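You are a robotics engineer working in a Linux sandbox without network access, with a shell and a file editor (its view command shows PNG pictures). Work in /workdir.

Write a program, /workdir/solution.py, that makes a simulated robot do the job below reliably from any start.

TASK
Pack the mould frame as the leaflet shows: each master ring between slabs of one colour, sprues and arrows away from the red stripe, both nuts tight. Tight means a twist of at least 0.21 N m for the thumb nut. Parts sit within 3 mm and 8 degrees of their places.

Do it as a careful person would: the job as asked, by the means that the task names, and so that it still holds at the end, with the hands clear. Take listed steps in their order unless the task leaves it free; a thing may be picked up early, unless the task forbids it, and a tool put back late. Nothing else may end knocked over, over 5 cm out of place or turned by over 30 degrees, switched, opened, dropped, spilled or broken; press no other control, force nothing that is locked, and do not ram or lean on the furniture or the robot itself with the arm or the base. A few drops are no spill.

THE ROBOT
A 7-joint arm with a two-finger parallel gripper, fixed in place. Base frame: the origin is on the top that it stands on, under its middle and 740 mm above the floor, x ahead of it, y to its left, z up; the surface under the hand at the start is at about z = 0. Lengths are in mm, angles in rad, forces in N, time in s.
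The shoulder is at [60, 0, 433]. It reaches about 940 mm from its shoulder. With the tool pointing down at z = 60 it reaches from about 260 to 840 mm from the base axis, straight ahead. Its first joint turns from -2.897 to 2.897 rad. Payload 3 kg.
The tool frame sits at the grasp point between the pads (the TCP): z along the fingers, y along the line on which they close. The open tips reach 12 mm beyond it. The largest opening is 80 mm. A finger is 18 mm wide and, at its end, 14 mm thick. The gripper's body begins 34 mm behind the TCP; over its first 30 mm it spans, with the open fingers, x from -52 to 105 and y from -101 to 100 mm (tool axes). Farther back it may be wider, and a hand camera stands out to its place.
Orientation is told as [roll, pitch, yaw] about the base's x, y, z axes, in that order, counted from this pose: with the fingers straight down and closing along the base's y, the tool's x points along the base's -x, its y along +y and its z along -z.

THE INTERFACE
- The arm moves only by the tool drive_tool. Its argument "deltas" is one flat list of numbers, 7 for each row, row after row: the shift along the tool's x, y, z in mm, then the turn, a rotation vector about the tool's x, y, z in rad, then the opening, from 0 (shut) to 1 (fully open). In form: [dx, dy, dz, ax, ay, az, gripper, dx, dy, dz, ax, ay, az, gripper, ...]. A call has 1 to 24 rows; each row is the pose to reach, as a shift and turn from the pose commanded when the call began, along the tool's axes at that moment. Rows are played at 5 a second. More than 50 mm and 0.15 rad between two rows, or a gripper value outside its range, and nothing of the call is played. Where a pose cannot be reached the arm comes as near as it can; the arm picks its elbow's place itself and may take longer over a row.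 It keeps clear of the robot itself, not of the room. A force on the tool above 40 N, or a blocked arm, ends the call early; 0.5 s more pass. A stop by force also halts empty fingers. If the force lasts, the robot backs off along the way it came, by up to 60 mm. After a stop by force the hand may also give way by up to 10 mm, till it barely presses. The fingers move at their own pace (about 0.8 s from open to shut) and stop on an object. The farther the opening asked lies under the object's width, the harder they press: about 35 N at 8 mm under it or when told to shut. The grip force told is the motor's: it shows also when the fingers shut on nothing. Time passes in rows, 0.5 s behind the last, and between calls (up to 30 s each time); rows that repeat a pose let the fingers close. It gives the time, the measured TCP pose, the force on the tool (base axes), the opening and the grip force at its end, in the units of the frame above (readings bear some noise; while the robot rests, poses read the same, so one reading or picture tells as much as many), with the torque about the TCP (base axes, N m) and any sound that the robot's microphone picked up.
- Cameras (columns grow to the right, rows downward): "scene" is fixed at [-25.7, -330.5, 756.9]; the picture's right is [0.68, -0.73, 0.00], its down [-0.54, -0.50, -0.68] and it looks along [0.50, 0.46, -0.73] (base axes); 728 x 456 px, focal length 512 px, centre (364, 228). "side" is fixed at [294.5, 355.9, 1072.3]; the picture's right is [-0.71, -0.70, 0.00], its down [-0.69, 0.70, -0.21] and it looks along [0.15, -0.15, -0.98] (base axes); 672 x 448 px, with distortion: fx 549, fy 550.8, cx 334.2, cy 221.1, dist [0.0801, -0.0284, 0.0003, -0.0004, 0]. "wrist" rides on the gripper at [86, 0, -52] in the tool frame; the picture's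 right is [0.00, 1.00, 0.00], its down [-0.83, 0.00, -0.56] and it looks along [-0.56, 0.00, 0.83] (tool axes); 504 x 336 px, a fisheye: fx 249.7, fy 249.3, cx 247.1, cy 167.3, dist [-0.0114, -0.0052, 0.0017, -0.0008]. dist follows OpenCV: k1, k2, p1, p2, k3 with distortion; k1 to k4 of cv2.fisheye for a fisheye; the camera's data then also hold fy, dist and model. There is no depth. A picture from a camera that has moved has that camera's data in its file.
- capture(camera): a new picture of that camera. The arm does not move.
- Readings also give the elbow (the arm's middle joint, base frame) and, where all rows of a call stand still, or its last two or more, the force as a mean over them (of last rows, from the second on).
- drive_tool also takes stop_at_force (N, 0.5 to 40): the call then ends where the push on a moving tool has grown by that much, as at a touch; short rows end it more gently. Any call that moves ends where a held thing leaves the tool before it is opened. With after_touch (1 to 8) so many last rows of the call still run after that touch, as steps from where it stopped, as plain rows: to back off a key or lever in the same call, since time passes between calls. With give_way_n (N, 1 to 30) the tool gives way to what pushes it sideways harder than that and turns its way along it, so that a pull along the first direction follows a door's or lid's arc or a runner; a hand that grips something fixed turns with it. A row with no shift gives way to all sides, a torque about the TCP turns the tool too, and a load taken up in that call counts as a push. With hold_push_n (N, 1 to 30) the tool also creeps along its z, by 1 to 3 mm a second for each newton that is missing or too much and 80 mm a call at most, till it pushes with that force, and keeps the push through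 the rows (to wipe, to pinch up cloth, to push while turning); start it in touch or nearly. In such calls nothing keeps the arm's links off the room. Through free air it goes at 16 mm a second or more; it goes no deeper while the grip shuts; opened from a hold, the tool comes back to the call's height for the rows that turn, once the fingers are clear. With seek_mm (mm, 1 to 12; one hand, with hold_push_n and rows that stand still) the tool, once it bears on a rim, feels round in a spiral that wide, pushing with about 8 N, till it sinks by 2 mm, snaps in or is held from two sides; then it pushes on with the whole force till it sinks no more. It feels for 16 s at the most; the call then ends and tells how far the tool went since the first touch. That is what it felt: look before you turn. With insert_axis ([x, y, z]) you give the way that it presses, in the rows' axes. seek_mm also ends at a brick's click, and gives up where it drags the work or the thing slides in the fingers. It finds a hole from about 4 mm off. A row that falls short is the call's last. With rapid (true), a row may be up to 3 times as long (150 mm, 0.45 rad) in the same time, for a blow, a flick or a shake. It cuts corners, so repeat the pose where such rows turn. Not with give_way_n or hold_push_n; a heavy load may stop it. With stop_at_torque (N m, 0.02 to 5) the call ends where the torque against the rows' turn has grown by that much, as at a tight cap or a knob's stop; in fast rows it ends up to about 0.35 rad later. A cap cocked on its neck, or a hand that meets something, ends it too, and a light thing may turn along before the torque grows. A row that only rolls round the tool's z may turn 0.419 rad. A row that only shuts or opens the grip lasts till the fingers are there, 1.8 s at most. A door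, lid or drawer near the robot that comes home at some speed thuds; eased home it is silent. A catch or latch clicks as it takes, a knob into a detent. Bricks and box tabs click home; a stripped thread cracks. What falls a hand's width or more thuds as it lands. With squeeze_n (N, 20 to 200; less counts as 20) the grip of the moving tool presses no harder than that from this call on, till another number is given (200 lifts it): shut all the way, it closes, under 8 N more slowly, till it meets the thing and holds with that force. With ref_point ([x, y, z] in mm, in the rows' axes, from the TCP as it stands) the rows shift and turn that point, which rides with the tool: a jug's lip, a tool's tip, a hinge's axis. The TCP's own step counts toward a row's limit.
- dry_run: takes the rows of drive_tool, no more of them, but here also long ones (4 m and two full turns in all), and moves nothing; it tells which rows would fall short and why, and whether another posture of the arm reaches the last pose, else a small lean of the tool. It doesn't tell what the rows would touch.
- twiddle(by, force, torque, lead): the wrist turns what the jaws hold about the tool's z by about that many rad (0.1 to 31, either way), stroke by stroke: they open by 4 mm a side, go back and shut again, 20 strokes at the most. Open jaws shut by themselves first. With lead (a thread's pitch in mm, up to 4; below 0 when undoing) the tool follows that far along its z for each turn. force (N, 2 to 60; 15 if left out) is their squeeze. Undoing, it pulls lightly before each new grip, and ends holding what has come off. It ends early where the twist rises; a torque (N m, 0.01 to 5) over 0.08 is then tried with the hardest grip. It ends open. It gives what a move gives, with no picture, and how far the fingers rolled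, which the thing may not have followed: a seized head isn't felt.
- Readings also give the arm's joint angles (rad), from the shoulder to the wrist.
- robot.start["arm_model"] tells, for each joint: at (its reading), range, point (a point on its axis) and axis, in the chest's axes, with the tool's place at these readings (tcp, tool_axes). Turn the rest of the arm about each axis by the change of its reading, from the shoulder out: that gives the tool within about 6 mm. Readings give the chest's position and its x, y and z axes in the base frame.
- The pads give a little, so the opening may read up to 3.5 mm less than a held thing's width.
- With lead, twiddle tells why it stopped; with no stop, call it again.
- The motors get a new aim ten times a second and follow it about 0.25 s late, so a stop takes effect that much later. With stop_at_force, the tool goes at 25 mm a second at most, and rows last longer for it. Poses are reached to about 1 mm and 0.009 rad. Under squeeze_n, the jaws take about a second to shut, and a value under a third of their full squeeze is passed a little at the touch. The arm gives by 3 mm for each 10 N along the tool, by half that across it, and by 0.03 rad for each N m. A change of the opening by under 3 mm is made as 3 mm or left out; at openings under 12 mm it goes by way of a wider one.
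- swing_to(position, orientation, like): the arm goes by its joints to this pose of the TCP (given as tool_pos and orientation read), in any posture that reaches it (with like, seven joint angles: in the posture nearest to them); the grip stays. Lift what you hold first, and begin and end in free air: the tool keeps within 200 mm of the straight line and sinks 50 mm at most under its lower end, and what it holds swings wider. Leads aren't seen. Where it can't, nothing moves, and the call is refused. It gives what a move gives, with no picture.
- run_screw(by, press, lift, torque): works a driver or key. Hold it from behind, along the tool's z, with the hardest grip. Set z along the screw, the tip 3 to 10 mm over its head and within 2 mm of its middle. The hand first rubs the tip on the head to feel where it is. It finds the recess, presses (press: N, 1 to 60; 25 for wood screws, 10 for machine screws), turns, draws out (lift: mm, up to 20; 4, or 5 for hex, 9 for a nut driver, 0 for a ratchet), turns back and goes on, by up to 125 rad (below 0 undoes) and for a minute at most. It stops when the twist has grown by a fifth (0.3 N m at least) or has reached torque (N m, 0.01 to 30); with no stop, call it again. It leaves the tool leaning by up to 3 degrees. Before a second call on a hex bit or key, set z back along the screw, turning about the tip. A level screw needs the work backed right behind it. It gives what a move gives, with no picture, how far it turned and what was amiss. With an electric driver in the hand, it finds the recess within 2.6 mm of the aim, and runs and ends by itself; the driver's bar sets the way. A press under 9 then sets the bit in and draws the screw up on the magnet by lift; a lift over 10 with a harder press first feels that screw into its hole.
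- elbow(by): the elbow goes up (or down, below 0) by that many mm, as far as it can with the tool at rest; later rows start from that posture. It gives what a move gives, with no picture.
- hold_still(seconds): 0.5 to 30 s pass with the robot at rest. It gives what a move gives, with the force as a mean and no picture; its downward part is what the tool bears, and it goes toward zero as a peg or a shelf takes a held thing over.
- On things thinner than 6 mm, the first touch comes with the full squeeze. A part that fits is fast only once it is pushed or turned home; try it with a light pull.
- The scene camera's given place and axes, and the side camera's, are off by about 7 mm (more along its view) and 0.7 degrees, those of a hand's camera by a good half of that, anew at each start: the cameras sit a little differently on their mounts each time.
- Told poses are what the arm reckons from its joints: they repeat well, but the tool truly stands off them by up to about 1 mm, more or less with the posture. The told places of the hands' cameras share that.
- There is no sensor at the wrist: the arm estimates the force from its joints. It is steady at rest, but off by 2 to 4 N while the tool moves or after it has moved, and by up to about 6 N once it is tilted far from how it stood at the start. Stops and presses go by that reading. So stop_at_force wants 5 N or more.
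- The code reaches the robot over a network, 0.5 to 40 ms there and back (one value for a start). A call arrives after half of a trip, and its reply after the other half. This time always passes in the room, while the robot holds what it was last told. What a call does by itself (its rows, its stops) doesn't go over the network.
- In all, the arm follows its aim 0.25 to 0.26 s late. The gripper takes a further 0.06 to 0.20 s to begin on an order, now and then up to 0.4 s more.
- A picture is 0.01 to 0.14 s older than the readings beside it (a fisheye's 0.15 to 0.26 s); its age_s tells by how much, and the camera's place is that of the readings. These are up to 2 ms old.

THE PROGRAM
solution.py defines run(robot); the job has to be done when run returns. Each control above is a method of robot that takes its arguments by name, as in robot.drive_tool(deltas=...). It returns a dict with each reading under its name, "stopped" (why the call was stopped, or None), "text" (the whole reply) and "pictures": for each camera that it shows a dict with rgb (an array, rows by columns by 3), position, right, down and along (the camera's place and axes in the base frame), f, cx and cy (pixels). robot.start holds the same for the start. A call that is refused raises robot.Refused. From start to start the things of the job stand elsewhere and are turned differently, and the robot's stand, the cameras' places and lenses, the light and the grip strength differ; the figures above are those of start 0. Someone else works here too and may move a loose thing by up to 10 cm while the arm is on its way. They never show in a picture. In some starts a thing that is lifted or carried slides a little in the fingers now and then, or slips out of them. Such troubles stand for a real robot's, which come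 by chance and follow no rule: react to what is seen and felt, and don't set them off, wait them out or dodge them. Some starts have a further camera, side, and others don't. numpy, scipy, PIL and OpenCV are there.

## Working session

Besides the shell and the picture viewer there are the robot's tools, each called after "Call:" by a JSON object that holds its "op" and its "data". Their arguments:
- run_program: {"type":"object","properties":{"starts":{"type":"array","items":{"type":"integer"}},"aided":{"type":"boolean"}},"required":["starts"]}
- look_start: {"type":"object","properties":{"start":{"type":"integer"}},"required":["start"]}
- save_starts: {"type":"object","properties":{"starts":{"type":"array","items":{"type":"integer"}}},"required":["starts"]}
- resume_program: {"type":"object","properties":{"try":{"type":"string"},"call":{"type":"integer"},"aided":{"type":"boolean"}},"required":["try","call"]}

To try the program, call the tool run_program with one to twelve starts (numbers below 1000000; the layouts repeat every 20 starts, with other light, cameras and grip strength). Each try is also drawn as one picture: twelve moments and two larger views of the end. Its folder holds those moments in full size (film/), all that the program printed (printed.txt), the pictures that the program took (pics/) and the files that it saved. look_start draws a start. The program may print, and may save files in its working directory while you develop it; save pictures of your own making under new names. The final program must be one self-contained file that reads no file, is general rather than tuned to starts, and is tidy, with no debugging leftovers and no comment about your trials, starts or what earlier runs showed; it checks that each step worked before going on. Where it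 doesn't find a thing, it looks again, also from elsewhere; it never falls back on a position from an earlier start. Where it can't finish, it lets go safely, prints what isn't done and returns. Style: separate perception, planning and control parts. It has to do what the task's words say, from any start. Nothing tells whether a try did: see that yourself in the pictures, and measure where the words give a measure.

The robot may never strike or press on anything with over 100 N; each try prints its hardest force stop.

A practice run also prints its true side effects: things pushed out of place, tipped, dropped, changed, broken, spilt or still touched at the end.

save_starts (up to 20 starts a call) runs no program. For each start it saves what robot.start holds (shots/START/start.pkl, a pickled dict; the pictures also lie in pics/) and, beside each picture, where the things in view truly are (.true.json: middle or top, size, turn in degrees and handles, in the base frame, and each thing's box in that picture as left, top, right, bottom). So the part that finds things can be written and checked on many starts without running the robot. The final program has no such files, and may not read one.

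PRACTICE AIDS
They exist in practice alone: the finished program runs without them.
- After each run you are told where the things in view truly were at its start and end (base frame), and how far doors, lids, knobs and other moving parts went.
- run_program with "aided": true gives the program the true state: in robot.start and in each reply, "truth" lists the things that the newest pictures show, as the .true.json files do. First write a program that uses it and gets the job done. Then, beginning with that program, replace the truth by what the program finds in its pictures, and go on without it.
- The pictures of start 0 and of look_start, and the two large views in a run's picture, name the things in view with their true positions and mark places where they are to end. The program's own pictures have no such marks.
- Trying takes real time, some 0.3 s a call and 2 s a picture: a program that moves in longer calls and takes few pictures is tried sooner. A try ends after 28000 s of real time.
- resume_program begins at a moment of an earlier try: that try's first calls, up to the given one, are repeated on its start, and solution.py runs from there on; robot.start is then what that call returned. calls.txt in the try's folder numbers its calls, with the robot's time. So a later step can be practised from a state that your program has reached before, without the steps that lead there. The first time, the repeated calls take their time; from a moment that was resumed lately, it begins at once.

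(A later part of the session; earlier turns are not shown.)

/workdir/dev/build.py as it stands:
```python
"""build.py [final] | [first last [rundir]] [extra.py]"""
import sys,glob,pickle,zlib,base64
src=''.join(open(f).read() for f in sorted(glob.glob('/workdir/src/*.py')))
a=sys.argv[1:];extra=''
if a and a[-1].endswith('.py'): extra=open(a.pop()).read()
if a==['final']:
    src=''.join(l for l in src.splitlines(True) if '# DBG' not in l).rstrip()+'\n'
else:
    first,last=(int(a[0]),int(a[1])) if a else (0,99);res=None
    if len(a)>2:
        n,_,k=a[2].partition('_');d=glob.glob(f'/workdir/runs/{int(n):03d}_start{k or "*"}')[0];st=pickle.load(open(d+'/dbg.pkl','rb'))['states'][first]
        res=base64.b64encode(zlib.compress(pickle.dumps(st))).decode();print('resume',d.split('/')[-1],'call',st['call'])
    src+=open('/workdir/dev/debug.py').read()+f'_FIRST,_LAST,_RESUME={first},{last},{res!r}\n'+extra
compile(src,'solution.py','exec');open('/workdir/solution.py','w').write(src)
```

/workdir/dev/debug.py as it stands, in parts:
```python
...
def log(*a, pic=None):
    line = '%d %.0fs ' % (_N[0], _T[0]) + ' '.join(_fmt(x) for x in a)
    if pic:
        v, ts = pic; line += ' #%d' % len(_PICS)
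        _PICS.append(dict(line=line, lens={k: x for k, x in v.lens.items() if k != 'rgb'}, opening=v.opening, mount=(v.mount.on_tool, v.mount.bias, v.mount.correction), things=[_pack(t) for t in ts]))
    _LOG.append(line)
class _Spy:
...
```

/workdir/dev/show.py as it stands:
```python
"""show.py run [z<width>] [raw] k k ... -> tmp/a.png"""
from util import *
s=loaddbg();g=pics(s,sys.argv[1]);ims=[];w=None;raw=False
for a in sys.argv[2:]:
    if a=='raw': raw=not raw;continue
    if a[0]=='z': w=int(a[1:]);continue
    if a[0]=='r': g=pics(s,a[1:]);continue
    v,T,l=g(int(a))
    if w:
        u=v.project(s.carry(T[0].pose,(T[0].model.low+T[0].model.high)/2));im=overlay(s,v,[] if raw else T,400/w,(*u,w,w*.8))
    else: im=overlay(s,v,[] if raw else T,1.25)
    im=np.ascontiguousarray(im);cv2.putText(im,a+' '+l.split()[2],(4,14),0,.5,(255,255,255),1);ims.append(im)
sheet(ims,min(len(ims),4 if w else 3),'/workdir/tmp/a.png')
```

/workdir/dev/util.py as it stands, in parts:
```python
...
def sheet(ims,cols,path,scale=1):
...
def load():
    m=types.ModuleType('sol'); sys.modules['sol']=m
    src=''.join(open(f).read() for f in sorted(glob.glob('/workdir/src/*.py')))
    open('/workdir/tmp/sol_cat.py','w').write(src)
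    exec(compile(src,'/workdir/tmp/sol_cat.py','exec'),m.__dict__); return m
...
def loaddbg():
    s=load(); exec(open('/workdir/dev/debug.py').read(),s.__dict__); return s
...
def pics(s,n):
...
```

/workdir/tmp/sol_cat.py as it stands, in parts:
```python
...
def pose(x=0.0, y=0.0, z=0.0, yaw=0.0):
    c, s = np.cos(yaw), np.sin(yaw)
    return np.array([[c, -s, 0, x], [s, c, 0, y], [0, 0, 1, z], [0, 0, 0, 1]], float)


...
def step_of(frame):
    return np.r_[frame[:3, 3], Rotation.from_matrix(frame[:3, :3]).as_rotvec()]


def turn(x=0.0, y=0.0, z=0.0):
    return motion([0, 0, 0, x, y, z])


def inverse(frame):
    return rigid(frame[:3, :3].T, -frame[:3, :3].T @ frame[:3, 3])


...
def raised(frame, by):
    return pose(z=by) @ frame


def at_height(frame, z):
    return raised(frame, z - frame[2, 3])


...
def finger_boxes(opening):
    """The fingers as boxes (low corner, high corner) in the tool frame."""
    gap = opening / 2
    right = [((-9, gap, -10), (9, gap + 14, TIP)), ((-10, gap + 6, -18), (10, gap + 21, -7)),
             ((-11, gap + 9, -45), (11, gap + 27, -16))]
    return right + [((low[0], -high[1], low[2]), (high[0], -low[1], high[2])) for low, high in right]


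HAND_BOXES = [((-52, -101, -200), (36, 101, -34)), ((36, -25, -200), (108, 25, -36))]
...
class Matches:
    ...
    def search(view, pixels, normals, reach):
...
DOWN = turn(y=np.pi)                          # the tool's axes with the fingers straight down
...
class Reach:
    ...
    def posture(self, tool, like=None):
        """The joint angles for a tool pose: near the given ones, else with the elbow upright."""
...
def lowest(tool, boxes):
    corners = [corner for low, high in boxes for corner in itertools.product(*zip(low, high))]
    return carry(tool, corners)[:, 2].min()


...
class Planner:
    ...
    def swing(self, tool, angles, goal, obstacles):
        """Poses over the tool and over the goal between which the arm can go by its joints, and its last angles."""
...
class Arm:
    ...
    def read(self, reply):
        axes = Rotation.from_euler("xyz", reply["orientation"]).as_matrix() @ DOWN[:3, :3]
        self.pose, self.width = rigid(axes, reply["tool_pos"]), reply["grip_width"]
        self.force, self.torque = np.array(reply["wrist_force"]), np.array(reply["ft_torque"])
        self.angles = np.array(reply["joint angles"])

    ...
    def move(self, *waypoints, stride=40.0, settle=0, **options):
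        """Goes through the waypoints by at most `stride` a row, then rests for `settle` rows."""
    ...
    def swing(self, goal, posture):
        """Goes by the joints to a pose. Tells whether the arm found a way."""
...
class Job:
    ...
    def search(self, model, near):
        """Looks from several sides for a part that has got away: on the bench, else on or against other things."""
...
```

View /workdir/tmp/a.png

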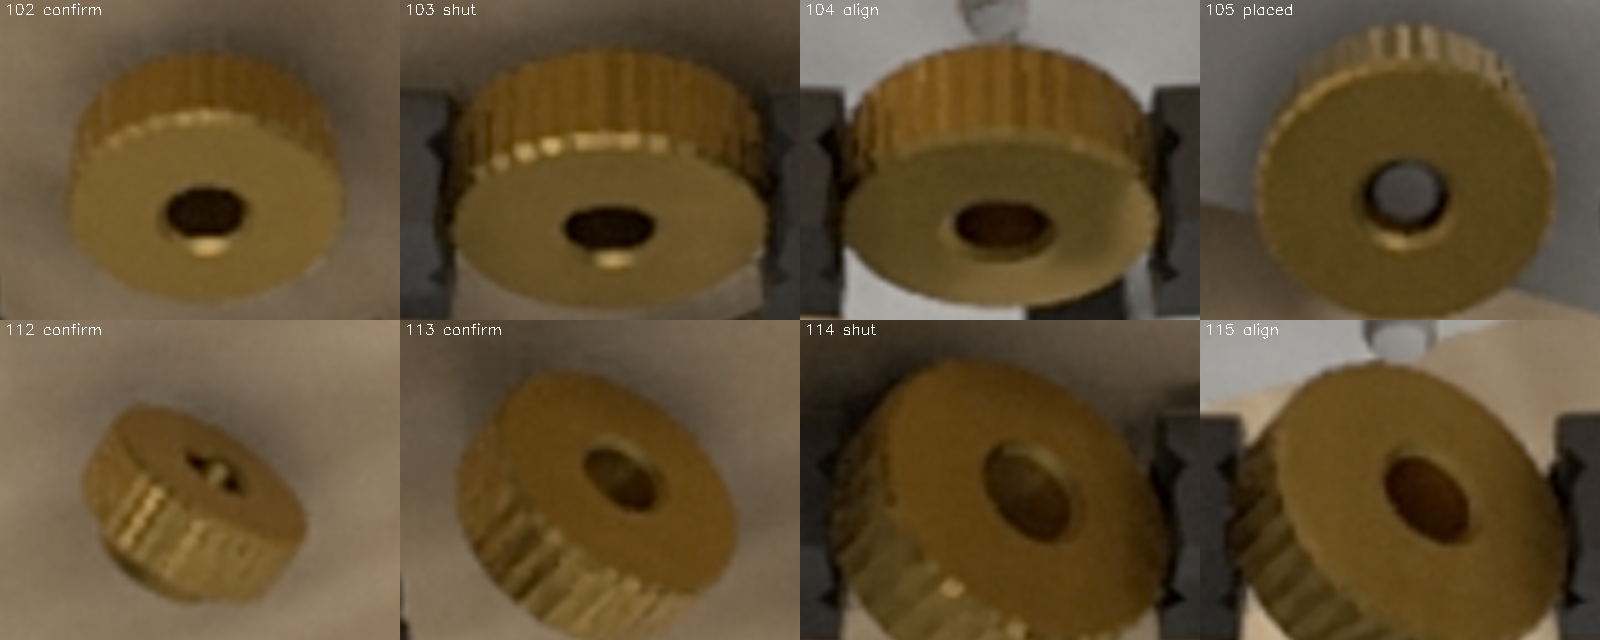

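```bash
cd /workdir; awk '$1>=30 && $1<=70' runs/023_start12/log.txt | cut -c1-170; python3 - <<'E'
import re,glob,numpy as np
for d in sorted(glob.glob('/workdir/runs/02[13]_*')):
    try: L=open(d+'/replies.txt').read().splitlines()
    except: continue
    for i,l in enumerate(L):
        if 'left the tool' in l:
            def P(l): return np.array(eval(re.search(r' p (\[.*?\])',l).group(1))), float(re.search(r' t ([\d.]+)',l).group(1)), float(re.search(r' g ([\d.]+) ([\d.]+)',l).group(2)), float(re.search(r' g ([\d.]+) ([\d.]+)',l).group(1))
            j=i-1
            while P(L[j-1])[2]>10: j-=1
            a,b=P(L[j]),P(l)
            print(d[-12:],'w',a[3],'dt %.1f'%(b[1]-a[1]),'dxy %.0f'%np.linalg.norm((b[0]-a[0])[:2]),'z',a[0][2],b[0][2])
E
```

```text
30 62s stock master ring [412.6 130.7 0.0|yaw 133.9 tilt 0.0] 0.56 0.69
30 62s survey #4
33 70s stock thumb nut [430.65 -183.13 0.00|0 0 0] 0.93 0.87
33 70s stock thumb nut [495.23 -119.33 0.00|0 0 0] 0.86 0.87
33 70s survey #5
33 70s == step 0 guide pin real 200
36 76s confirm guide pin [-0.52 -0.03 0.00|0 0 0] 0.39 0.85 #6
36 76s grasp 2.27 [0.0 0.0 30.0|yaw -105.0 tilt 180.0]
39 81s confirm guide pin [1.02 -0.02 0.00|0 0 -0] 0.58 0.71 #7
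42 84s shut 7.00 [-0.53 0.19 0.43|1 -1 -3] 0.60 #8
44 87s !! drive_tool stopped in row 6: the held thing left the tool; the commanded pose is now the measured one
44 87s FAIL stopped in row 6: the held thing left the tool; the commanded pose is now the measured one
45 87s recover 0.00 [662.6 171.2 81.1|yaw -16.2 tilt 179.8] #9
50 92s survey #10
53 96s survey #11
56 99s survey #12
59 105s confirm guide pin [0.76 0.11 0.00|0 0 0] 0.54 0.79 #13
59 105s grasp 2.39 [0.0 0.0 30.0|yaw -90.0 tilt 180.0]
62 110s confirm guide pin [-0.39 -0.34 0.00|0 0 -0] 0.60 0.70 #14
65 114s shut 7.20 [0.03 0.25 -0.20|-0 1 -2] 0.47 #15
68 118s inhand [0.11 0.02 -0.03|-0 -1 0] 0.73 [0.10 -0.03 -0.08|-0 -1 0] 0.70 
68 118s align [0.31 -0.23 0.02|-3 3 -1] mould [0.03 0.19 -0.15|2 -2 -1] 0.89 #16
/021_start11 w 21.7 dt 2.3 dxy 25 z 14.9 52.4
/021_start11 w 28.8 dt 51.7 dxy 22 z 15.7 60.0
s/021_start5 w 43.3 dt 2.5 dxy 109 z 16.4 48.2
s/021_start5 w 21.7 dt 5.7 dxy 94 z 14.5 68.3
/023_start12 w 7.0 dt 2.7 dxy 95 z 34.3 81.1
/023_start14 w 69.7 dt 1.7 dxy 1 z 16.8 41.2
/023_start14 w 28.8 dt 4.5 dxy 95 z 16.5 64.1
/023_start16 w 29.4 dt 8.3 dxy 187 z 15.9 43.8
/023_start18 w 70.0 dt 1.6 dxy 1 z 13.5 49.3
/023_start18 w 70.0 dt 2.4 dxy 33 z 13.9 82.7
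/023_start18 w 21.4 dt 3.5 dxy 58 z 13.7 44.6
/023_start19 w 70.0 dt 1.3 dxy 1 z 13.6 34.3
/023_start19 w 22.1 dt 3.5 dxy 40 z 13.6 41.2
/023_start19 w 29.0 dt 4.4 dxy 59 z 16.3 44.2
/023_start28 w 11.8 dt 4.1 dxy 18 z 14.4 26.5
/023_start28 w 42.9 dt 5.9 dxy 255 z 16.3 61.7
/023_start28 w 28.7 dt 5.9 dxy 84 z 15.7 43.6
```

```bash
cd /workdir && python3 dev/show.py 23_12 raw 9 10 11 12 13 14
```

```text
(no output)
```

View /workdir/tmp/a.png

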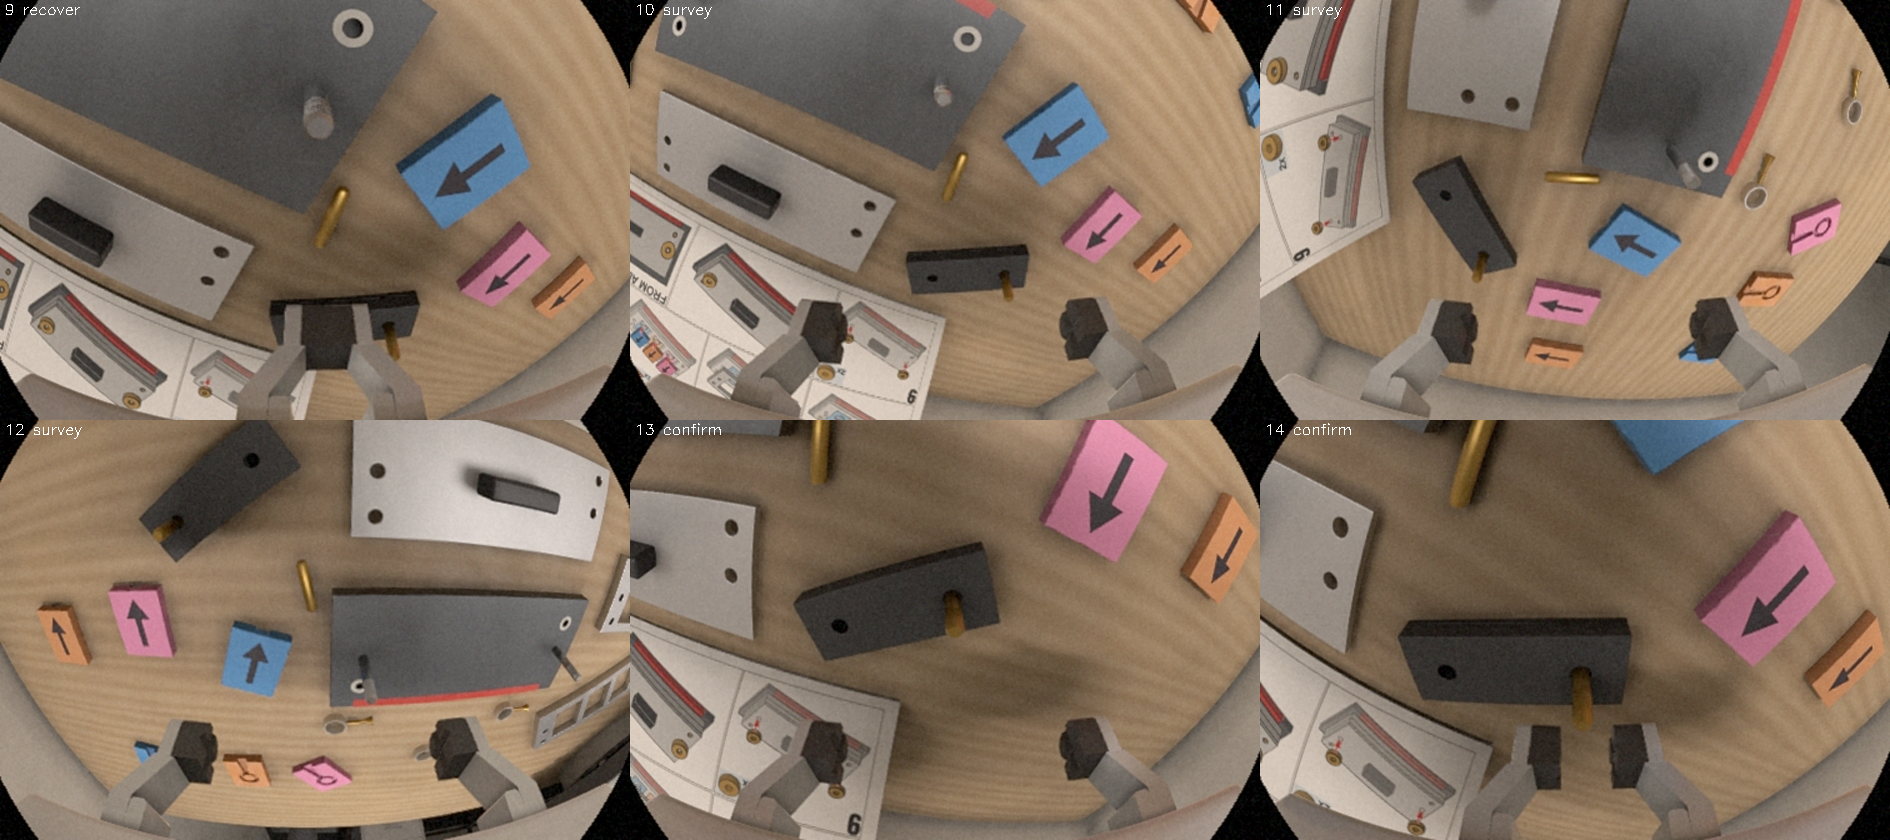

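```bash
cd /workdir && cat dev/util.py | head -60; cd dev && python3 - <<'E'
from util import *
s=loaddbg();g=pics(s,'23_12');ims=[]
for k,(u,v) in {9:(266,173),10:(260,141),11:(250,142),12:(245,133),14:(168,65)}.items():
    V,T,l=g(k);im=np.asarray(V.lens['rgb']);c=im[max(v-35,0):v+35,u-35:u+35];ims.append(cv2.resize(c,(380,380),interpolation=cv2.INTER_CUBIC))
sheet(ims,5,'/workdir/tmp/a.png')
E
```

```text
import numpy as np, cv2, pickle
def sheet(ims,cols,path,scale=1):
    h=max(i.shape[0] for i in ims); w=max(i.shape[1] for i in ims)
    rows=(len(ims)+cols-1)//cols
    S=np.zeros((rows*h,cols*w,3),np.uint8)
    for k,i in enumerate(ims):
        if i.ndim==2: i=np.dstack([i]*3)
        S[k//cols*h:k//cols*h+i.shape[0],k%cols*w:k%cols*w+i.shape[1]]=np.clip(i,0,255)
    if scale!=1: S=cv2.resize(S,None,fx=scale,fy=scale,interpolation=cv2.INTER_CUBIC if scale>1 else cv2.INTER_AREA)
    cv2.imwrite(path,S[:,:,::-1])
import glob,types,sys
def load():
    m=types.ModuleType('sol'); sys.modules['sol']=m
    src=''.join(open(f).read() for f in sorted(glob.glob('/workdir/src/*.py')))
    open('/workdir/tmp/sol_cat.py','w').write(src)
    exec(compile(src,'/workdir/tmp/sol_cat.py','exec'),m.__dict__); return m
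def overlay(s,view,things,sc=2,crop=None,gamma=.75,others=True):
    im=cv2.resize((255*(np.asarray(view.lens['rgb'])/255.)**gamma).astype(np.uint8),None,fx=sc,fy=sc,interpolation=cv2.INTER_CUBIC)
    for k,t in enumerate(things):
        _,px,_=s.visible_edges(view,t,[o for o in things if o is not t] if others else ())
        for p in px: cv2.circle(im,tuple(((p+.5)*sc*16-8).astype(int)),12,[(0,255,0),(255,0,0),(0,255,255),(255,255,0)][k%4],-1,cv2.LINE_AA,4)
    if crop is not None:
        x,y,w,h=[int(v*sc) for v in crop]; x=min(max(x-w//2,0),im.shape[1]-w);y=min(max(y-h//2,0),im.shape[0]-h); im=im[y:y+h,x:x+w]
    return im
np.set_printoptions(suppress=True,precision=2,linewidth=170)
def loaddbg():
    s=load(); exec(open('/workdir/dev/debug.py').read(),s.__dict__); return s
def rundir(n):
    n,_,k=str(n).partition('_');return glob.glob(f'/workdir/runs/{int(n):03d}_start'+(k or '*'))[0]
def pics(s,n):
    d=rundir(n);D=pickle.load(open(d+'/dbg.pkl','rb'))
    import json,os
    F=sorted(glob.glob(d+'/pics/*_wrist.png'),key=lambda f:int(os.path.basename(f).split('_')[0]))
    J={}
    for f in F:
        j=json.load(open(f[:-3]+'json'));J[(tuple(j['position']),j['age_s'])]=f
    def get(k):
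        p=D['pics'][k];m=s.Mount();m.on_tool,m.bias,m.correction=p['mount']
        lens=dict(p['lens']);lens['rgb']=cv2.imread(J[(tuple(lens['position']),lens['age_s'])])[:,:,::-1].copy()
        return s.View(lens,m,p['opening']),[s._unpack(t) for t in p['things'] if t[0]!='leaflet'],p['line']
    get.lines=[p['line'] for p in D['pics']];get.states=D['states']
    return get
```

View /workdir/tmp/a.png

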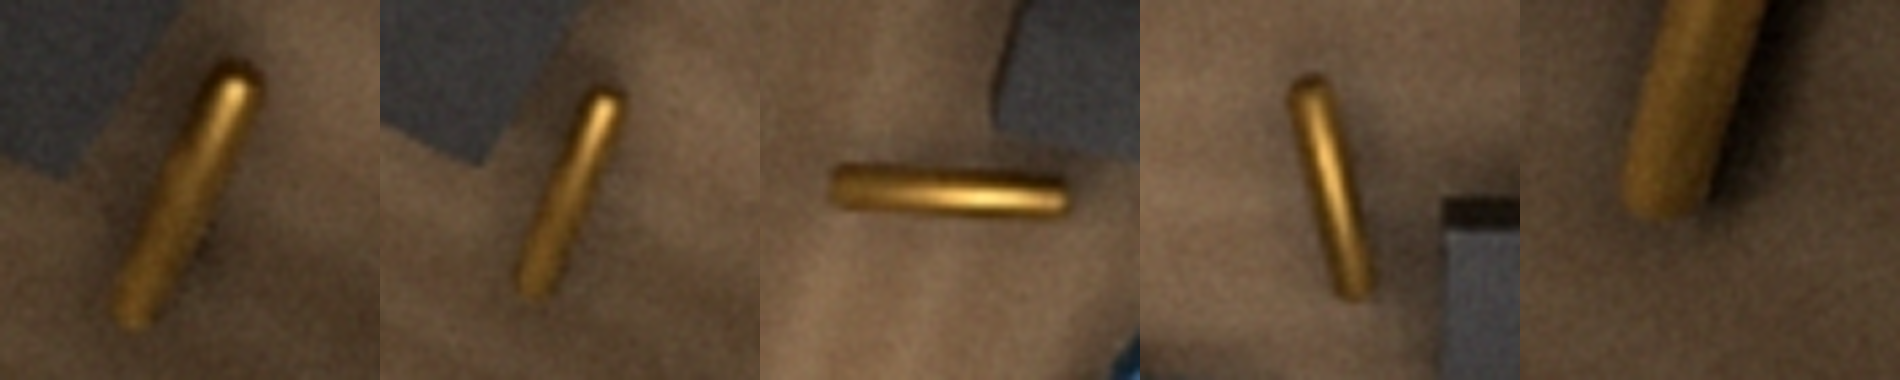

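```bash
cd /workdir && ls shots/0 shots/0/pics; python3 - <<'E'
import json,glob
seen={}
for f in glob.glob('/workdir/shots/0/pics/*.true.json'):
    j=json.load(open(f))
    for t in (j if isinstance(j,list) else j.get('things',j)):
        seen[json.dumps(t.get('name'))+str(t.get('middle',t.get('top')))]=t
for k,t in seen.items(): print({a:b for a,b in t.items() if a in('name','middle','top','size')})
E
```

```text
shots/0:
pics
start.pkl

shots/0/pics:
000_scene.json
000_scene.png
000_scene.true.json
000_side.json
000_side.png
000_side.true.json
000_wrist.json
000_wrist.png
000_wrist.true.json
{'name': 'guide pin', 'size': [8.0, 8.0, 38.0]}
{'name': 'window frame', 'size': [222.0, 86.0, 12.0]}
{'name': 'pink rubber bed', 'size': [45.0, 61.0, 12.0]}
{'name': 'pink rubber cover', 'size': [45.0, 61.0, 12.0]}
{'name': 'master ring', 'size': [23.0, 48.0, 9.0]}
{'name': 'orange rubber bed', 'size': [45.0, 61.0, 12.0]}
{'name': 'orange rubber cover', 'size': [45.0, 61.0, 12.0]}
{'name': 'blue rubber bed', 'size': [45.0, 61.0, 12.0]}
{'name': 'blue rubber cover', 'size': [45.0, 61.0, 12.0]}
{'name': 'press plate', 'size': [222.0, 86.0, 28.0]}
{'name': 'thumb nut', 'size': [30.0, 30.0, 16.0]}
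```

View /workdir/shots/0/pics/000_scene.png

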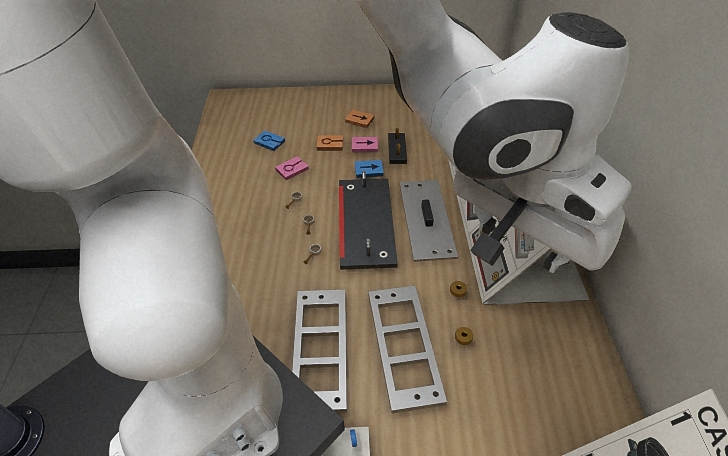

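```bash
cd /workdir && cat > tmp/probe.py <<'E'
def run(robot):
    spy=_Spy(robot); job=Job(spy); arm=job.arm
    try:
        arm.opening=10.0
        for yaw,leans in ((135,(0,40,50,60,70,80,90)),(-45,(-25,-32,-40,-50,-60))):
            for a in leans:
                r=np.radians(a)
                T=lambda z: pose(391,259,z,np.radians(yaw))@DOWN@turn(y=r)
                z0=-lowest(T(0),finger_boxes(10)+HAND_BOXES)
                arm.move(at_height(arm.aim,max(arm.aim[2,3],130)),T(max(arm.aim[2,3],130)),T(z0+25),settle=2)
                try: arm.move(T(z0-30),stride=2.5,stop_at_force=7)
                except Failure as f: log(str(f)[:40])
                log('lean',a,'model',z0,'touch',arm.pose,arm.force,arm.torque,arm.angles)
                arm.move(raised(arm.aim,15))
                if a in(70,-50): robot.capture(camera='scene')
    except Exception: log(_tb.format_exc()[-900:])
    open('log.txt', 'w').write('\n'.join(_LOG) + '\n')
E
python3 dev/build.py tmp/probe.py; python3 -c "
import pickle;d=pickle.load(open('/workdir/shots/0/start.pkl','rb'));print(d['arm_model'])"
```

```text
{'at': [-0.48503, -0.1405, -0.00244, 2.7091, -0.00105, 0.57369, -0.4866], 'range': [[-2.86234, 2.86234], [-1.72788, 1.72788], [-2.86234, 2.86234], [0.10472, 3.03687], [-2.86234, 2.86234], [-0.57596, 3.12414], [-3.64774, 2.07694]], 'point': [[60.0, 0.0, 0.0], [60.0, 0.0, 0.0], [20.8, 20.6, 312.9], [93.0, -17.6, 324.5], [338.2, -147.5, 46.5], [338.2, -147.5, 46.5], [415.9, -188.7, -60.5]], 'axis': [[0.0, 0.0, 1.0], [0.4662, 0.8847, 0.0], [-0.1239, 0.0653, 0.9901], [0.4684, 0.8835, 0.0003], [0.4791, -0.2537, -0.8403], [0.4676, 0.8839, -0.0002], [-0.0008, 0.0002, -1.0]], 'slides': [False, False, False, False, False, False, False], 'tcp': [415.9, -188.6, -160.5], 'tool_axes': [[-1.0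, -0.0001, 0.0008], [0.0, 1.0, 0.0002], [-0.0008, 0.0002, -1.0]]}
```

Call:
{"op": "run_program", "data": {"starts": [0], "aided": true}}

```text
start 0: the program ran to its end; ended at 88 s after 40 calls; force stops 0; side effects: none; picture: runs/024_start0/film.png
truly, at the start (base frame, mm): guide pin middle [744.0, 278.0, 23.0], turned 43.0 degrees; guide pin middle [700.0, 237.0, 23.0], turned 43.0 degrees; window frame middle [235.0, 15.0, 6.0], turned -135.0 degrees; window frame middle [333.0, -85.0, 6.0], turned -129.0 degrees; pink rubber bed middle [508.0, 389.0, 6.0], turned -99.0 degrees; pink rubber cover middle [682.0, 325.0, 6.0], turned -137.0 degrees; master ring middle [441.0, 310.0, 5.0], turned 104.0 degrees; orange rubber bed middle [631.0, 390.0, 6.0], turned -138.0 degrees; orange rubber cover middle [749.0, 405.0, 6.0], turned -162.0 degrees; master ring middle [414.0, 234.0, 5.0], turned 135.0 degrees; blue rubber bed middle [539.0, 505.0, 6.0], turned -168.0 degrees; blue rubber cover middle [623.0, 258.0, 6.0], turned -133.0 degrees; master ring middle [364.0, 172.0, 5.0], turned 105.0 degrees; press plate middle [592.0, 69.0, 14.0], turned -133.0 degrees; thumb nut middle [482.0, -88.0, 8.0], turned 61.0 degrees; thumb nut middle [409.0, -151.0, 8.0], turned 82.0 degrees
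truly, at the end (base frame, mm): guide pin middle [744.0, 278.0, 23.0], turned 43.0 degrees; guide pin middle [700.0, 237.0, 23.0], turned 43.0 degrees; window frame middle [235.0, 15.0, 6.0], turned -135.0 degrees; window frame middle [333.0, -85.0, 6.0], turned -129.0 degrees; pink rubber bed middle [508.0, 389.0, 6.0], turned -99.0 degrees; pink rubber cover middle [682.0, 325.0, 6.0], turned -137.0 degrees; master ring middle [441.0, 310.0, 5.0], turned 104.0 degrees; orange rubber bed middle [631.0, 390.0, 6.0], turned -138.0 degrees; orange rubber cover middle [749.0, 405.0, 6.0], turned -162.0 degrees; master ring middle [414.0, 234.0, 5.0], turned 135.0 degrees; blue rubber bed middle [539.0, 505.0, 6.0], turned -168.0 degrees; blue rubber cover middle [623.0, 258.0, 6.0], turned -133.0 degrees; master ring middle [364.0, 172.0, 5.0], turned 105.0 degrees; press plate middle [592.0, 69.0, 14.0], turned -133.0 degrees; thumb nut middle [482.0, -88.0, 8.0], turned 61.0 degrees; thumb nut middle [409.0, -151.0, 8.0], turned 82.0 degrees
```

```bash
cd /workdir && grep -v '!!' runs/024_start0/log.txt | grep -v "stopped in" | cut -c1-200; ls runs/024_start0/pics
```

```text
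3 9s lean 0 model 12.00 touch [390.6 259.3 12.0|yaw 135.1 tilt 179.8] (0.00 0.80 1.30) (0.04 0.02 0.03) (0.62 0.75 -0.04 2.44 -0.39 -0.06 -1.37)
6 16s lean 40 model 14.98 touch [390.9 259.1 15.0|yaw 134.8 tilt 140.3] (-0.80 -0.10 3.70) (0.19 -0.30 0.10) (1.28 0.83 -0.41 2.29 -1.11 0.42 -0.28)
9 23s lean 50 model 17.98 touch [391.2 259.0 14.6|yaw 135.2 tilt 130.0] (-1.10 1.70 3.90) (0.12 -0.33 0.10) (1.33 0.88 -0.38 2.24 -1.09 0.63 -0.24)
12 29s lean 60 model 28.03 touch [390.9 259.1 22.3|yaw 135.1 tilt 120.2] (-0.50 1.20 3.80) (0.23 -0.26 0.04) (1.38 0.92 -0.35 2.20 -1.06 0.82 -0.21)
15 36s lean 70 model 37.24 touch [391.5 258.5 33.6|yaw 134.8 tilt 109.8] (0.20 1.10 2.30) (0.13 -0.29 0.18) (1.44 0.97 -0.34 2.14 -1.02 1.01 -0.21)
18 42s lean 80 model 45.31 touch [391.3 259.3 43.2|yaw 134.8 tilt 100.1] (0.60 1.10 3.10) (0.15 -0.37 0.00) (1.48 1.03 -0.33 2.08 -0.98 1.18 -0.21)
21 48s lean 90 model 52.00 touch [390.8 258.7 52.0|yaw 135.2 tilt 89.9] (-0.30 2.30 3.70) (0.31 -0.26 -0.03) (1.52 1.12 -0.33 2.00 -0.96 1.35 -0.21)
25 59s lean -25 model 14.68 touch [390.7 258.7 14.6|yaw -45.0 tilt 154.9] (-0.40 0.00 1.90) (0.12 -0.17 0.00) (1.50 0.92 -0.53 2.44 0.21 0.01 1.71)
28 66s lean -32 model 26.70 touch [391.0 259.3 15.0|yaw -45.1 tilt 147.9] (-0.30 1.30 2.30) (0.05 -0.26 0.11) (1.70 1.03 -0.61 2.41 0.36 0.08 1.70)
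31 73s lean -40 model 41.84 touch [391.0 259.6 23.1|yaw -45.0 tilt 140.3] (-0.10 -0.10 3.10) (0.19 -0.17 0.23) (1.89 1.14 -0.71 2.39 0.42 0.20 1.75)
34 81s lean -50 model 59.59 touch [390.7 258.5 42.0|yaw -44.9 tilt 129.8] (-0.40 1.10 1.70) (0.09 -0.38 0.18) (2.13 1.31 -0.82 2.36 0.52 0.39 1.76)
37 88s lean -60 model 75.53 touch [391.5 258.5 59.4|yaw -45.2 tilt 120.2] (-0.60 0.80 2.20) (0.08 -0.42 0.05) (2.25 1.42 -0.87 2.34 0.45 0.54 1.87)
000_scene.json
000_scene.png
000_side.json
000_side.png
000_wrist.json
000_wrist.png
022_scene.json
022_scene.png
049_scene.json
049_scene.png
```

View /workdir/runs/024_start0/film.png

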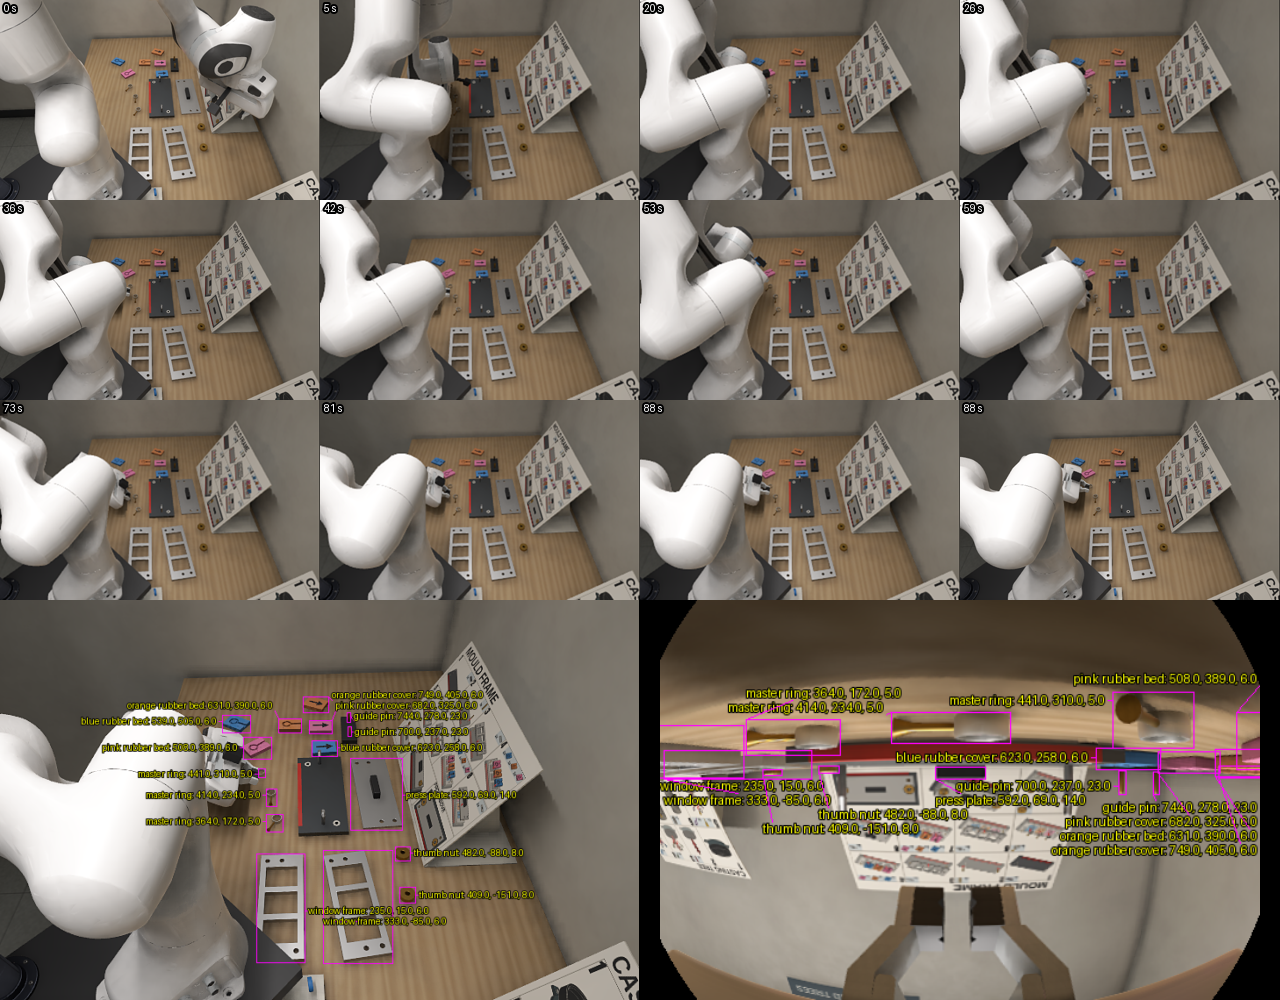

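```bash
cd /workdir
python3 - <<'E'
import re,glob,numpy as np,collections
np.set_printoptions(precision=2,suppress=True,linewidth=170)
S=collections.defaultdict(list)
for d in sorted(glob.glob('/workdir/runs/023_*')):
    free=[];first=[];name=None;new=False;ld=[]
    for l in open(d+'/log.txt'):
        w=l.split()
        if len(w)<3: continue
        if w[2]=='==': name=w[6];new=True
        if w[2]=='twist':
            r=np.array(re.search(r'\((.*)\)',l).group(1).split(),float)
            if len(r)==5: free.append(r)
            else:
                ld.append(r)
                if new: first.append(r);new=False
        if w[2]=='shut': S[name,'shut'].append(float(w[-2]))
        if w[2]=='placed': S[name,'placed'].append(float(w[-3]))
        if w[2]=='inhand': S[name,'inhand'].append(max(map(float,re.findall(r'\] ([\d.]+)',l))))
        if w[2]=='confirm':
            m=re.findall(r"\]', '([\d.]+)'",l)
            if m: S[name,'far'].append(float(m[0]))
            elif '[]' not in l: S[name,'near'].append(float(w[-3]))
    if free:
        f=np.array(free);ld=np.array(ld)[:4];print(d[-7:],'free mean %.2f sd %.2f sd of means %.2f'%(f.mean(),f.std(),f.mean(1).std()),'loaded mean %.2f high %.2f'%(ld.mean(),(ld>=.21).mean()),first[0])
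for k in sorted(S): print(k,len(S[k]),np.sort(S[k])[:7],np.median(S[k]))
E
```

```text
start13 free mean -0.04 sd 0.06 sd of means 0.02 loaded mean 0.14 high 0.38 [ 0.04  0.04  0.09 -0.07 -0.05  0.1   0.2   0.3   0.33  0.25]
start14 free mean -0.02 sd 0.08 sd of means 0.03 loaded mean 0.12 high 0.33 [ 0.13  0.06  0.23  0.19  0.05 -0.01  0.23  0.35  0.21  0.32]
start15 free mean 0.07 sd 0.05 sd of means 0.02 loaded mean 0.22 high 0.60 [-0.1   0.2   0.35  0.43  0.32  0.25  0.37  0.21  0.06  0.06]
start16 free mean -0.03 sd 0.07 sd of means 0.02 loaded mean 0.10 high 0.23 [ 0.05 -0.12  0.2   0.17  0.15  0.27  0.09  0.    0.13  0.12]
start17 free mean 0.09 sd 0.08 sd of means 0.05 loaded mean 0.23 high 0.65 [ 0.27  0.27  0.27  0.28  0.27  0.4   0.25  0.11 -0.1   0.22]
start18 free mean -0.04 sd 0.07 sd of means 0.05 loaded mean 0.11 high 0.28 [ 0.53  0.43  0.34  0.17 -0.01 -0.01 -0.12 -0.09  0.01  0.28]
start19 free mean 0.01 sd 0.04 sd of means 0.02 loaded mean 0.08 high 0.23 [-0.3   0.13  0.26  0.21  0.17  0.03  0.18  0.05 -0.06 -0.07]
start21 free mean 0.06 sd 0.08 sd of means 0.07 loaded mean 0.17 high 0.45 [ 0.01 -0.11  0.15  0.37  0.29  0.36  0.34  0.33  0.19  0.08]
start25 free mean -0.02 sd 0.06 sd of means 0.04 loaded mean 0.21 high 0.53 [ 0.1   0.23  0.1  -0.01  0.12  0.08 -0.05  0.38  0.33  0.29]
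start28 free mean 0.03 sd 0.08 sd of means 0.05 loaded mean 0.22 high 0.67 [-0.05 -0.14  0.04  0.26  0.48  0.07  0.29  0.25  0.25  0.  ]
start31 free mean 0.01 sd 0.07 sd of means 0.03 loaded mean 0.26 high 0.53 [ 0.15  0.28  0.14  0.2   0.02 -0.01 -0.15  0.21  0.51  0.34]
('bed', 'far') 41 [0.75 0.79 0.82 0.82 0.82 0.84 0.84] 0.88
('bed', 'inhand') 40 [0.63 0.68 0.69 0.69 0.69 0.72 0.74] 0.765
('bed', 'near') 41 [0.1  0.67 0.68 0.69 0.7  0.71 0.71] 0.75
('bed', 'placed') 33 [0.72 0.73 0.73 0.74 0.76 0.76 0.76] 0.81
('bed', 'shut') 40 [0.63 0.64 0.66 0.66 0.68 0.68 0.68] 0.73
('cover', 'far') 53 [0.85 0.87 0.88 0.88 0.88 0.89 0.89] 0.95
('cover', 'inhand') 52 [0.72 0.74 0.75 0.78 0.78 0.8  0.8 ] 0.86
('cover', 'near') 53 [0.73 0.74 0.75 0.75 0.77 0.78 0.79] 0.87
('cover', 'placed') 33 [0.54 0.62 0.69 0.69 0.69 0.69 0.72] 0.84
('cover', 'shut') 52 [0.75 0.76 0.76 0.77 0.77 0.77 0.77] 0.845
('frame', 'far') 40 [0.71 0.74 0.75 0.78 0.79 0.8  0.81] 0.915
('frame', 'inhand') 32 [0.43 0.78 0.81 0.86 0.88 0.88 0.88] 0.92
('frame', 'near') 40 [0.11 0.11 0.24 0.27 0.57 0.67 0.7 ] 0.865
('frame', 'placed') 22 [0.83 0.84 0.85 0.88 0.88 0.88 0.89] 0.915
('frame', 'shut') 36 [0.64 0.69 0.72 0.72 0.78 0.81 0.85] 0.925
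('nut', 'far') 27 [0.44 0.53 0.54 0.54 0.58 0.58 0.58] 0.64
('nut', 'inhand') 25 [0.23 0.52 0.53 0.55 0.55 0.55 0.56] 0.58
('nut', 'near') 27 [0.   0.32 0.55 0.57 0.62 0.62 0.62] 0.67
('nut', 'placed') 23 [0.   0.14 0.53 0.56 0.61 0.65 0.66] 0.73
('nut', 'shut') 26 [0.2  0.44 0.45 0.47 0.47 0.48 0.51] 0.535
('pin', 'inhand') 23 [0.58 0.58 0.58 0.61 0.61 0.61 0.65] 0.73
('pin', 'near') 48 [0.39 0.44 0.47 0.47 0.49 0.49 0.5 ] 0.605
('pin', 'placed') 23 [0.74 0.78 0.81 0.84 0.85 0.85 0.85] 0.87
('pin', 'shut') 24 [0.3  0.34 0.39 0.4  0.4  0.41 0.41] 0.46
('plate', 'far') 11 [0.81 0.81 0.83 0.83 0.83 0.88 0.88] 0.88
('plate', 'inhand') 11 [0.77 0.79 0.79 0.8  0.82 0.82 0.82] 0.82
('plate', 'near') 11 [0.73 0.77 0.77 0.8  0.81 0.84 0.84] 0.84
('plate', 'placed') 11 [0.75 0.76 0.76 0.78 0.78 0.78 0.8 ] 0.78
('plate', 'shut') 11 [0.75 0.75 0.76 0.76 0.76 0.81 0.82] 0.81
('ring', 'far') 37 [0.57 0.66 0.67 0.69 0.7  0.71 0.73] 0.79
('ring', 'inhand') 33 [0.5  0.57 0.6  0.61 0.62 0.64 0.65] 0.72
('ring', 'near') 37 [0.07 0.63 0.66 0.69 0.69 0.7  0.71] 0.8
('ring', 'placed') 33 [0.52 0.63 0.74 0.76 0.76 0.78 0.79] 0.86
('ring', 'shut') 35 [0.55 0.58 0.6  0.63 0.63 0.63 0.64] 0.71
```

```bash
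cd /workdir && grep -E 'placed.*\] 0\.([0-5]|6[0-3])' runs/023_*/log.txt | cut -c1-150; grep -E -A4 'inhand.* 0\.43' runs/023_*/log.txt | cut -c1-170; awk '$1>=690 && $1<=716' runs/023_start28/log.txt | cut -c1-150;  awk '$1>=90 && $1<=150' runs/023_start18/log.txt | cut -c1-150
```

```text
runs/023_start13/log.txt:671 878s placed [1.02 -0.22 -0.03|-1 1 -0] 0.61 0.92 #96
runs/023_start14/log.txt:1012 1310s placed [0.00 0.00 0.00|0 0 0] 0.00 -0.00 #116
runs/023_start14/log.txt:1017 1314s placed [1.22 0.83 0.05|0 0 0] 0.14 -0.00 #118
runs/023_start15/log.txt:479 641s placed [0.03 -0.25 0.44|2 -2 7] 0.54 0.87 #78
runs/023_start16/log.txt:416 549s placed [0.20 -0.03 0.20|4 -1 -7] 0.62 0.87 #68
runs/023_start18/log.txt:336 440s placed [0.29 -0.10 -0.10|-1 0 21] 0.52 0.64 #57
runs/023_start21/log.txt:794 1043s placed [0.64 -0.17 -0.36|2 0 0] 0.56 0.92 #101
runs/023_start28/log.txt:301 439s placed [-0.03 0.55 -0.19|1 0 6] 0.63 0.49 #48
runs/023_start28/log.txt:794 1094s placed [0.25 -0.30 -0.14|1 -2 0] 0.53 0.89 #111
runs/023_start13/log.txt:323 435s inhand [0.12 1.95 -0.46|-5 1 -14] 0.37 [0.18 1.95 -1.17|-6 9 -15] 0.43 
runs/023_start13/log.txt-330 442s caught 0.00 1.50 [0.93 -0.14 -1.19|3 0 1] (1.30 0.40 0.40) (0.20 0.06 -0.06)
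runs/023_start13/log.txt-331 445s caught 0.00 1.20 [0.15 0.43 -1.31|-4 0 -6] (2.00 -1.60 3.10) (0.33 0.00 -0.04)
runs/023_start13/log.txt-338 455s confirm window frame [('window frame', '[0.68 -2.17 0.00|0 0 14]', '0.94', '0.99')] #58
runs/023_start13/log.txt-338 455s grasp 1.95 [0.0 0.0 14.0|yaw -90.0 tilt 180.0]
--
runs/023_start15/log.txt:689 916s inhand [0.26 0.43 -0.27|2 3 0] 0.58 [0.39 0.23 -0.44|1 2 0] 0.57 
runs/023_start15/log.txt-689 916s align [-0.19 1.67 -0.30|0 6 5] mould [-0.52 -0.40 -0.54|-2 3 -0] 0.56 #100
runs/023_start15/log.txt-692 919s inhand [0.13 -0.21 -0.14|2 2 0] 0.60 [0.06 -0.12 -0.10|1 1 0] 0.58 
runs/023_start15/log.txt-692 919s align [-0.18 0.13 9.30|-2 1 -3] mould [-0.54 -0.59 -0.23|-6 2 -2] 0.59 #101
runs/023_start15/log.txt-701 930s sunk 0.02 (0.00 1.10 2.90)
--
runs/023_start17/log.txt:266 354s inhand [-0.08 0.43 0.23|0 0 -1] 0.66 [-0.04 0.30 0.17|-0 0 -0] 0.64 
runs/023_start17/log.txt-266 354s align [0.60 0.32 -0.61|1 2 -1] mould [0.06 -0.14 -0.12|-1 -3 -0] 0.71 #46
runs/023_start17/log.txt-269 358s sunk -0.20 (2.10 0.70 -0.50)
runs/023_start17/log.txt-275 364s placed [-0.25 -0.02 -0.07|1 0 -1] 0.84 0.85 #47
runs/023_start17/log.txt-275 364s == step 7 master ring real 530
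--
runs/023_start28/log.txt:176 270s inhand [0.02 0.43 -0.29|-2 0 3] 0.81 [0.02 0.39 -0.28|-2 0 3] 0.81 
runs/023_start28/log.txt-176 270s align [-0.05 -0.27 -0.04|3 2 -3] mould [-0.07 0.06 -0.29|4 3 0] 0.78 #29
runs/023_start28/log.txt-182 277s sunk 0.02 (-1.90 -0.70 -0.20)
runs/023_start28/log.txt-191 286s pressed -0.18 (-1.60 -1.00 4.60)
runs/023_start28/log.txt-196 291s placed [0.02 0.06 -0.15|-2 -2 13] 0.76 0.98 #30
--
runs/023_start31/log.txt:96 149s inhand [-0.04 -0.05 0.42|-1 -1 2] 0.94 [-0.04 -0.04 0.43|-1 -1 2] 0.94 
runs/023_start31/log.txt-96 149s align [0.05 -0.89 -0.49|-5 1 -3] mould [0.13 0.07 -0.29|0 0 -1] 0.77 #19
runs/023_start31/log.txt-122 173s sunk 0.05 (-0.80 1.40 -3.70)
runs/023_start31/log.txt-128 178s placed [0.15 0.14 -0.25|4 -0 -2] 0.94 0.46 #20
runs/023_start31/log.txt-128 178s == step 3 pink bed real 317
693 960s inhand [0.60 0.24 0.33|-0 -0 -0] 0.13 [0.02 -0.15 -4.44|-1 0 -0] 0.60 SLID
693 960s align [-0.32 -1.09 4.29|2 -0 -1] mould [-0.32 0.88 -0.68|3 -4 2] 0.65 #110
701 969s sunk 0.09 (0.70 -1.60 -2.30)
702 970s preload 1.99 (0.40 -3.90 5.90)
704 974s stroke 0.99 (1.00 -3.30 3.90) (-0.10 -0.31 0.20) 28.70 (1.13 0.55 0.00 2.59 0.14 0.01 1.73)
711 985s stroke -1.24 (-1.00 -0.30 0.50) (-0.15 -0.33 0.01) 28.70 (1.13 0.56 0.00 2.58 0.13 -0.00 1.73)
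91 146s shut 70.00 [-0.47 0.13 -0.13|2 -1 -1] 0.91 #18
93 148s !! drive_tool stopped in row 1: the held thing left the tool; the commanded pose is now the measured one
93 148s FAIL stopped in row 1: the held thing left the tool; the commanded pose is now the measured one
94 148s recover 26.70 [364.5 -66.7 49.3|yaw -45.3 tilt 179.8] #19
95 148s FAIL the fingers are empty
96 148s recover 0.00 [365.1 -67.0 59.8|yaw -45.3 tilt 179.8] #20
102 154s stock window frame [364.3 -66.6 0.0|yaw 44.9 tilt 0.0] 0.78 0.99
102 154s survey #21
105 158s confirm window frame [('window frame', '[0.00 -0.38 0.00|0 0 1]', '0.91', '0.99')] #22
105 158s grasp 1.66 [0.0 0.0 14.0|yaw -90.0 tilt 180.0]
108 163s confirm window frame [0.13 -0.10 0.00|0 0 -0] 0.88 0.97 #23
111 167s shut 70.00 [-0.17 0.12 0.15|-2 -0 -3] 0.95 #24
113 169s !! drive_tool stopped in row 4: the held thing left the tool; the commanded pose is now the measured one
113 169s FAIL stopped in row 4: the held thing left the tool; the commanded pose is now the measured one
114 169s recover 0.00 [381.6 -39.1 82.7|yaw -45.1 tilt 179.9] #25
119 174s stock window frame [366.4 -64.2 0.0|yaw 46.2 tilt 0.0] 0.95 0.99
119 174s survey #26
122 177s confirm window frame [('window frame', '[-0.37 0.17 0.00|0 0 1]', '0.91', '0.99')] #27
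122 177s grasp 1.66 [0.0 0.0 14.0|yaw -90.0 tilt 180.0]
125 183s confirm window frame [0.50 0.01 0.00|0 0 -0] 0.81 0.98 #28
128 186s shut 70.00 [-0.26 0.15 -0.05|-3 -1 -7] 0.90 #29
131 191s inhand [-0.05 -0.13 0.28|-1 2 2] 0.96 [-0.05 -0.12 0.28|-1 2 2] 0.96 
131 191s align [-0.49 -0.29 -0.09|3 -1 -1] mould [0.12 0.06 -0.27|1 1 1] 0.79 #30
144 204s caught 24.00 1.57 [0.23 0.04 -1.57|-7 -3 -3] (0.90 5.30 -0.70) (-0.19 -0.25 0.12)
```

```bash
cd /workdir && cat > tmp/probe2.py <<'E'
def run(robot):
    spy=_Spy(robot); job=Job(spy); arm=job.arm; out=[]
    try:
        b=1.1
        for r in (300,380,460,540,620,700):
            for ph in (-90,-45,0,45,90,135,180):
                T=lambda z,a=0: pose(60,0,z,b)@pose(r,0,0,np.radians(ph))@DOWN@turn(y=np.radians(a))
                if not arm.swing(T(150),job.reach.posture(T(150))): continue
                for sg in (1,-1):
                    rows=[np.r_[step_of(inverse(arm.aim)@T(30,sg*6*k)),1] for k in range(1,13)]
                    d=robot.dry_run(deltas=np.ravel(rows).tolist()); out.append((r,ph,sg,d['text']))
    except Exception: log(_tb.format_exc()[-900:])
    open('log.txt', 'w').write('\n'.join(_LOG) + '\n'); _pk.dump(out,open('dry.pkl','wb'))
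E
python3 dev/build.py tmp/probe2.py
```

```text
(no output)
```

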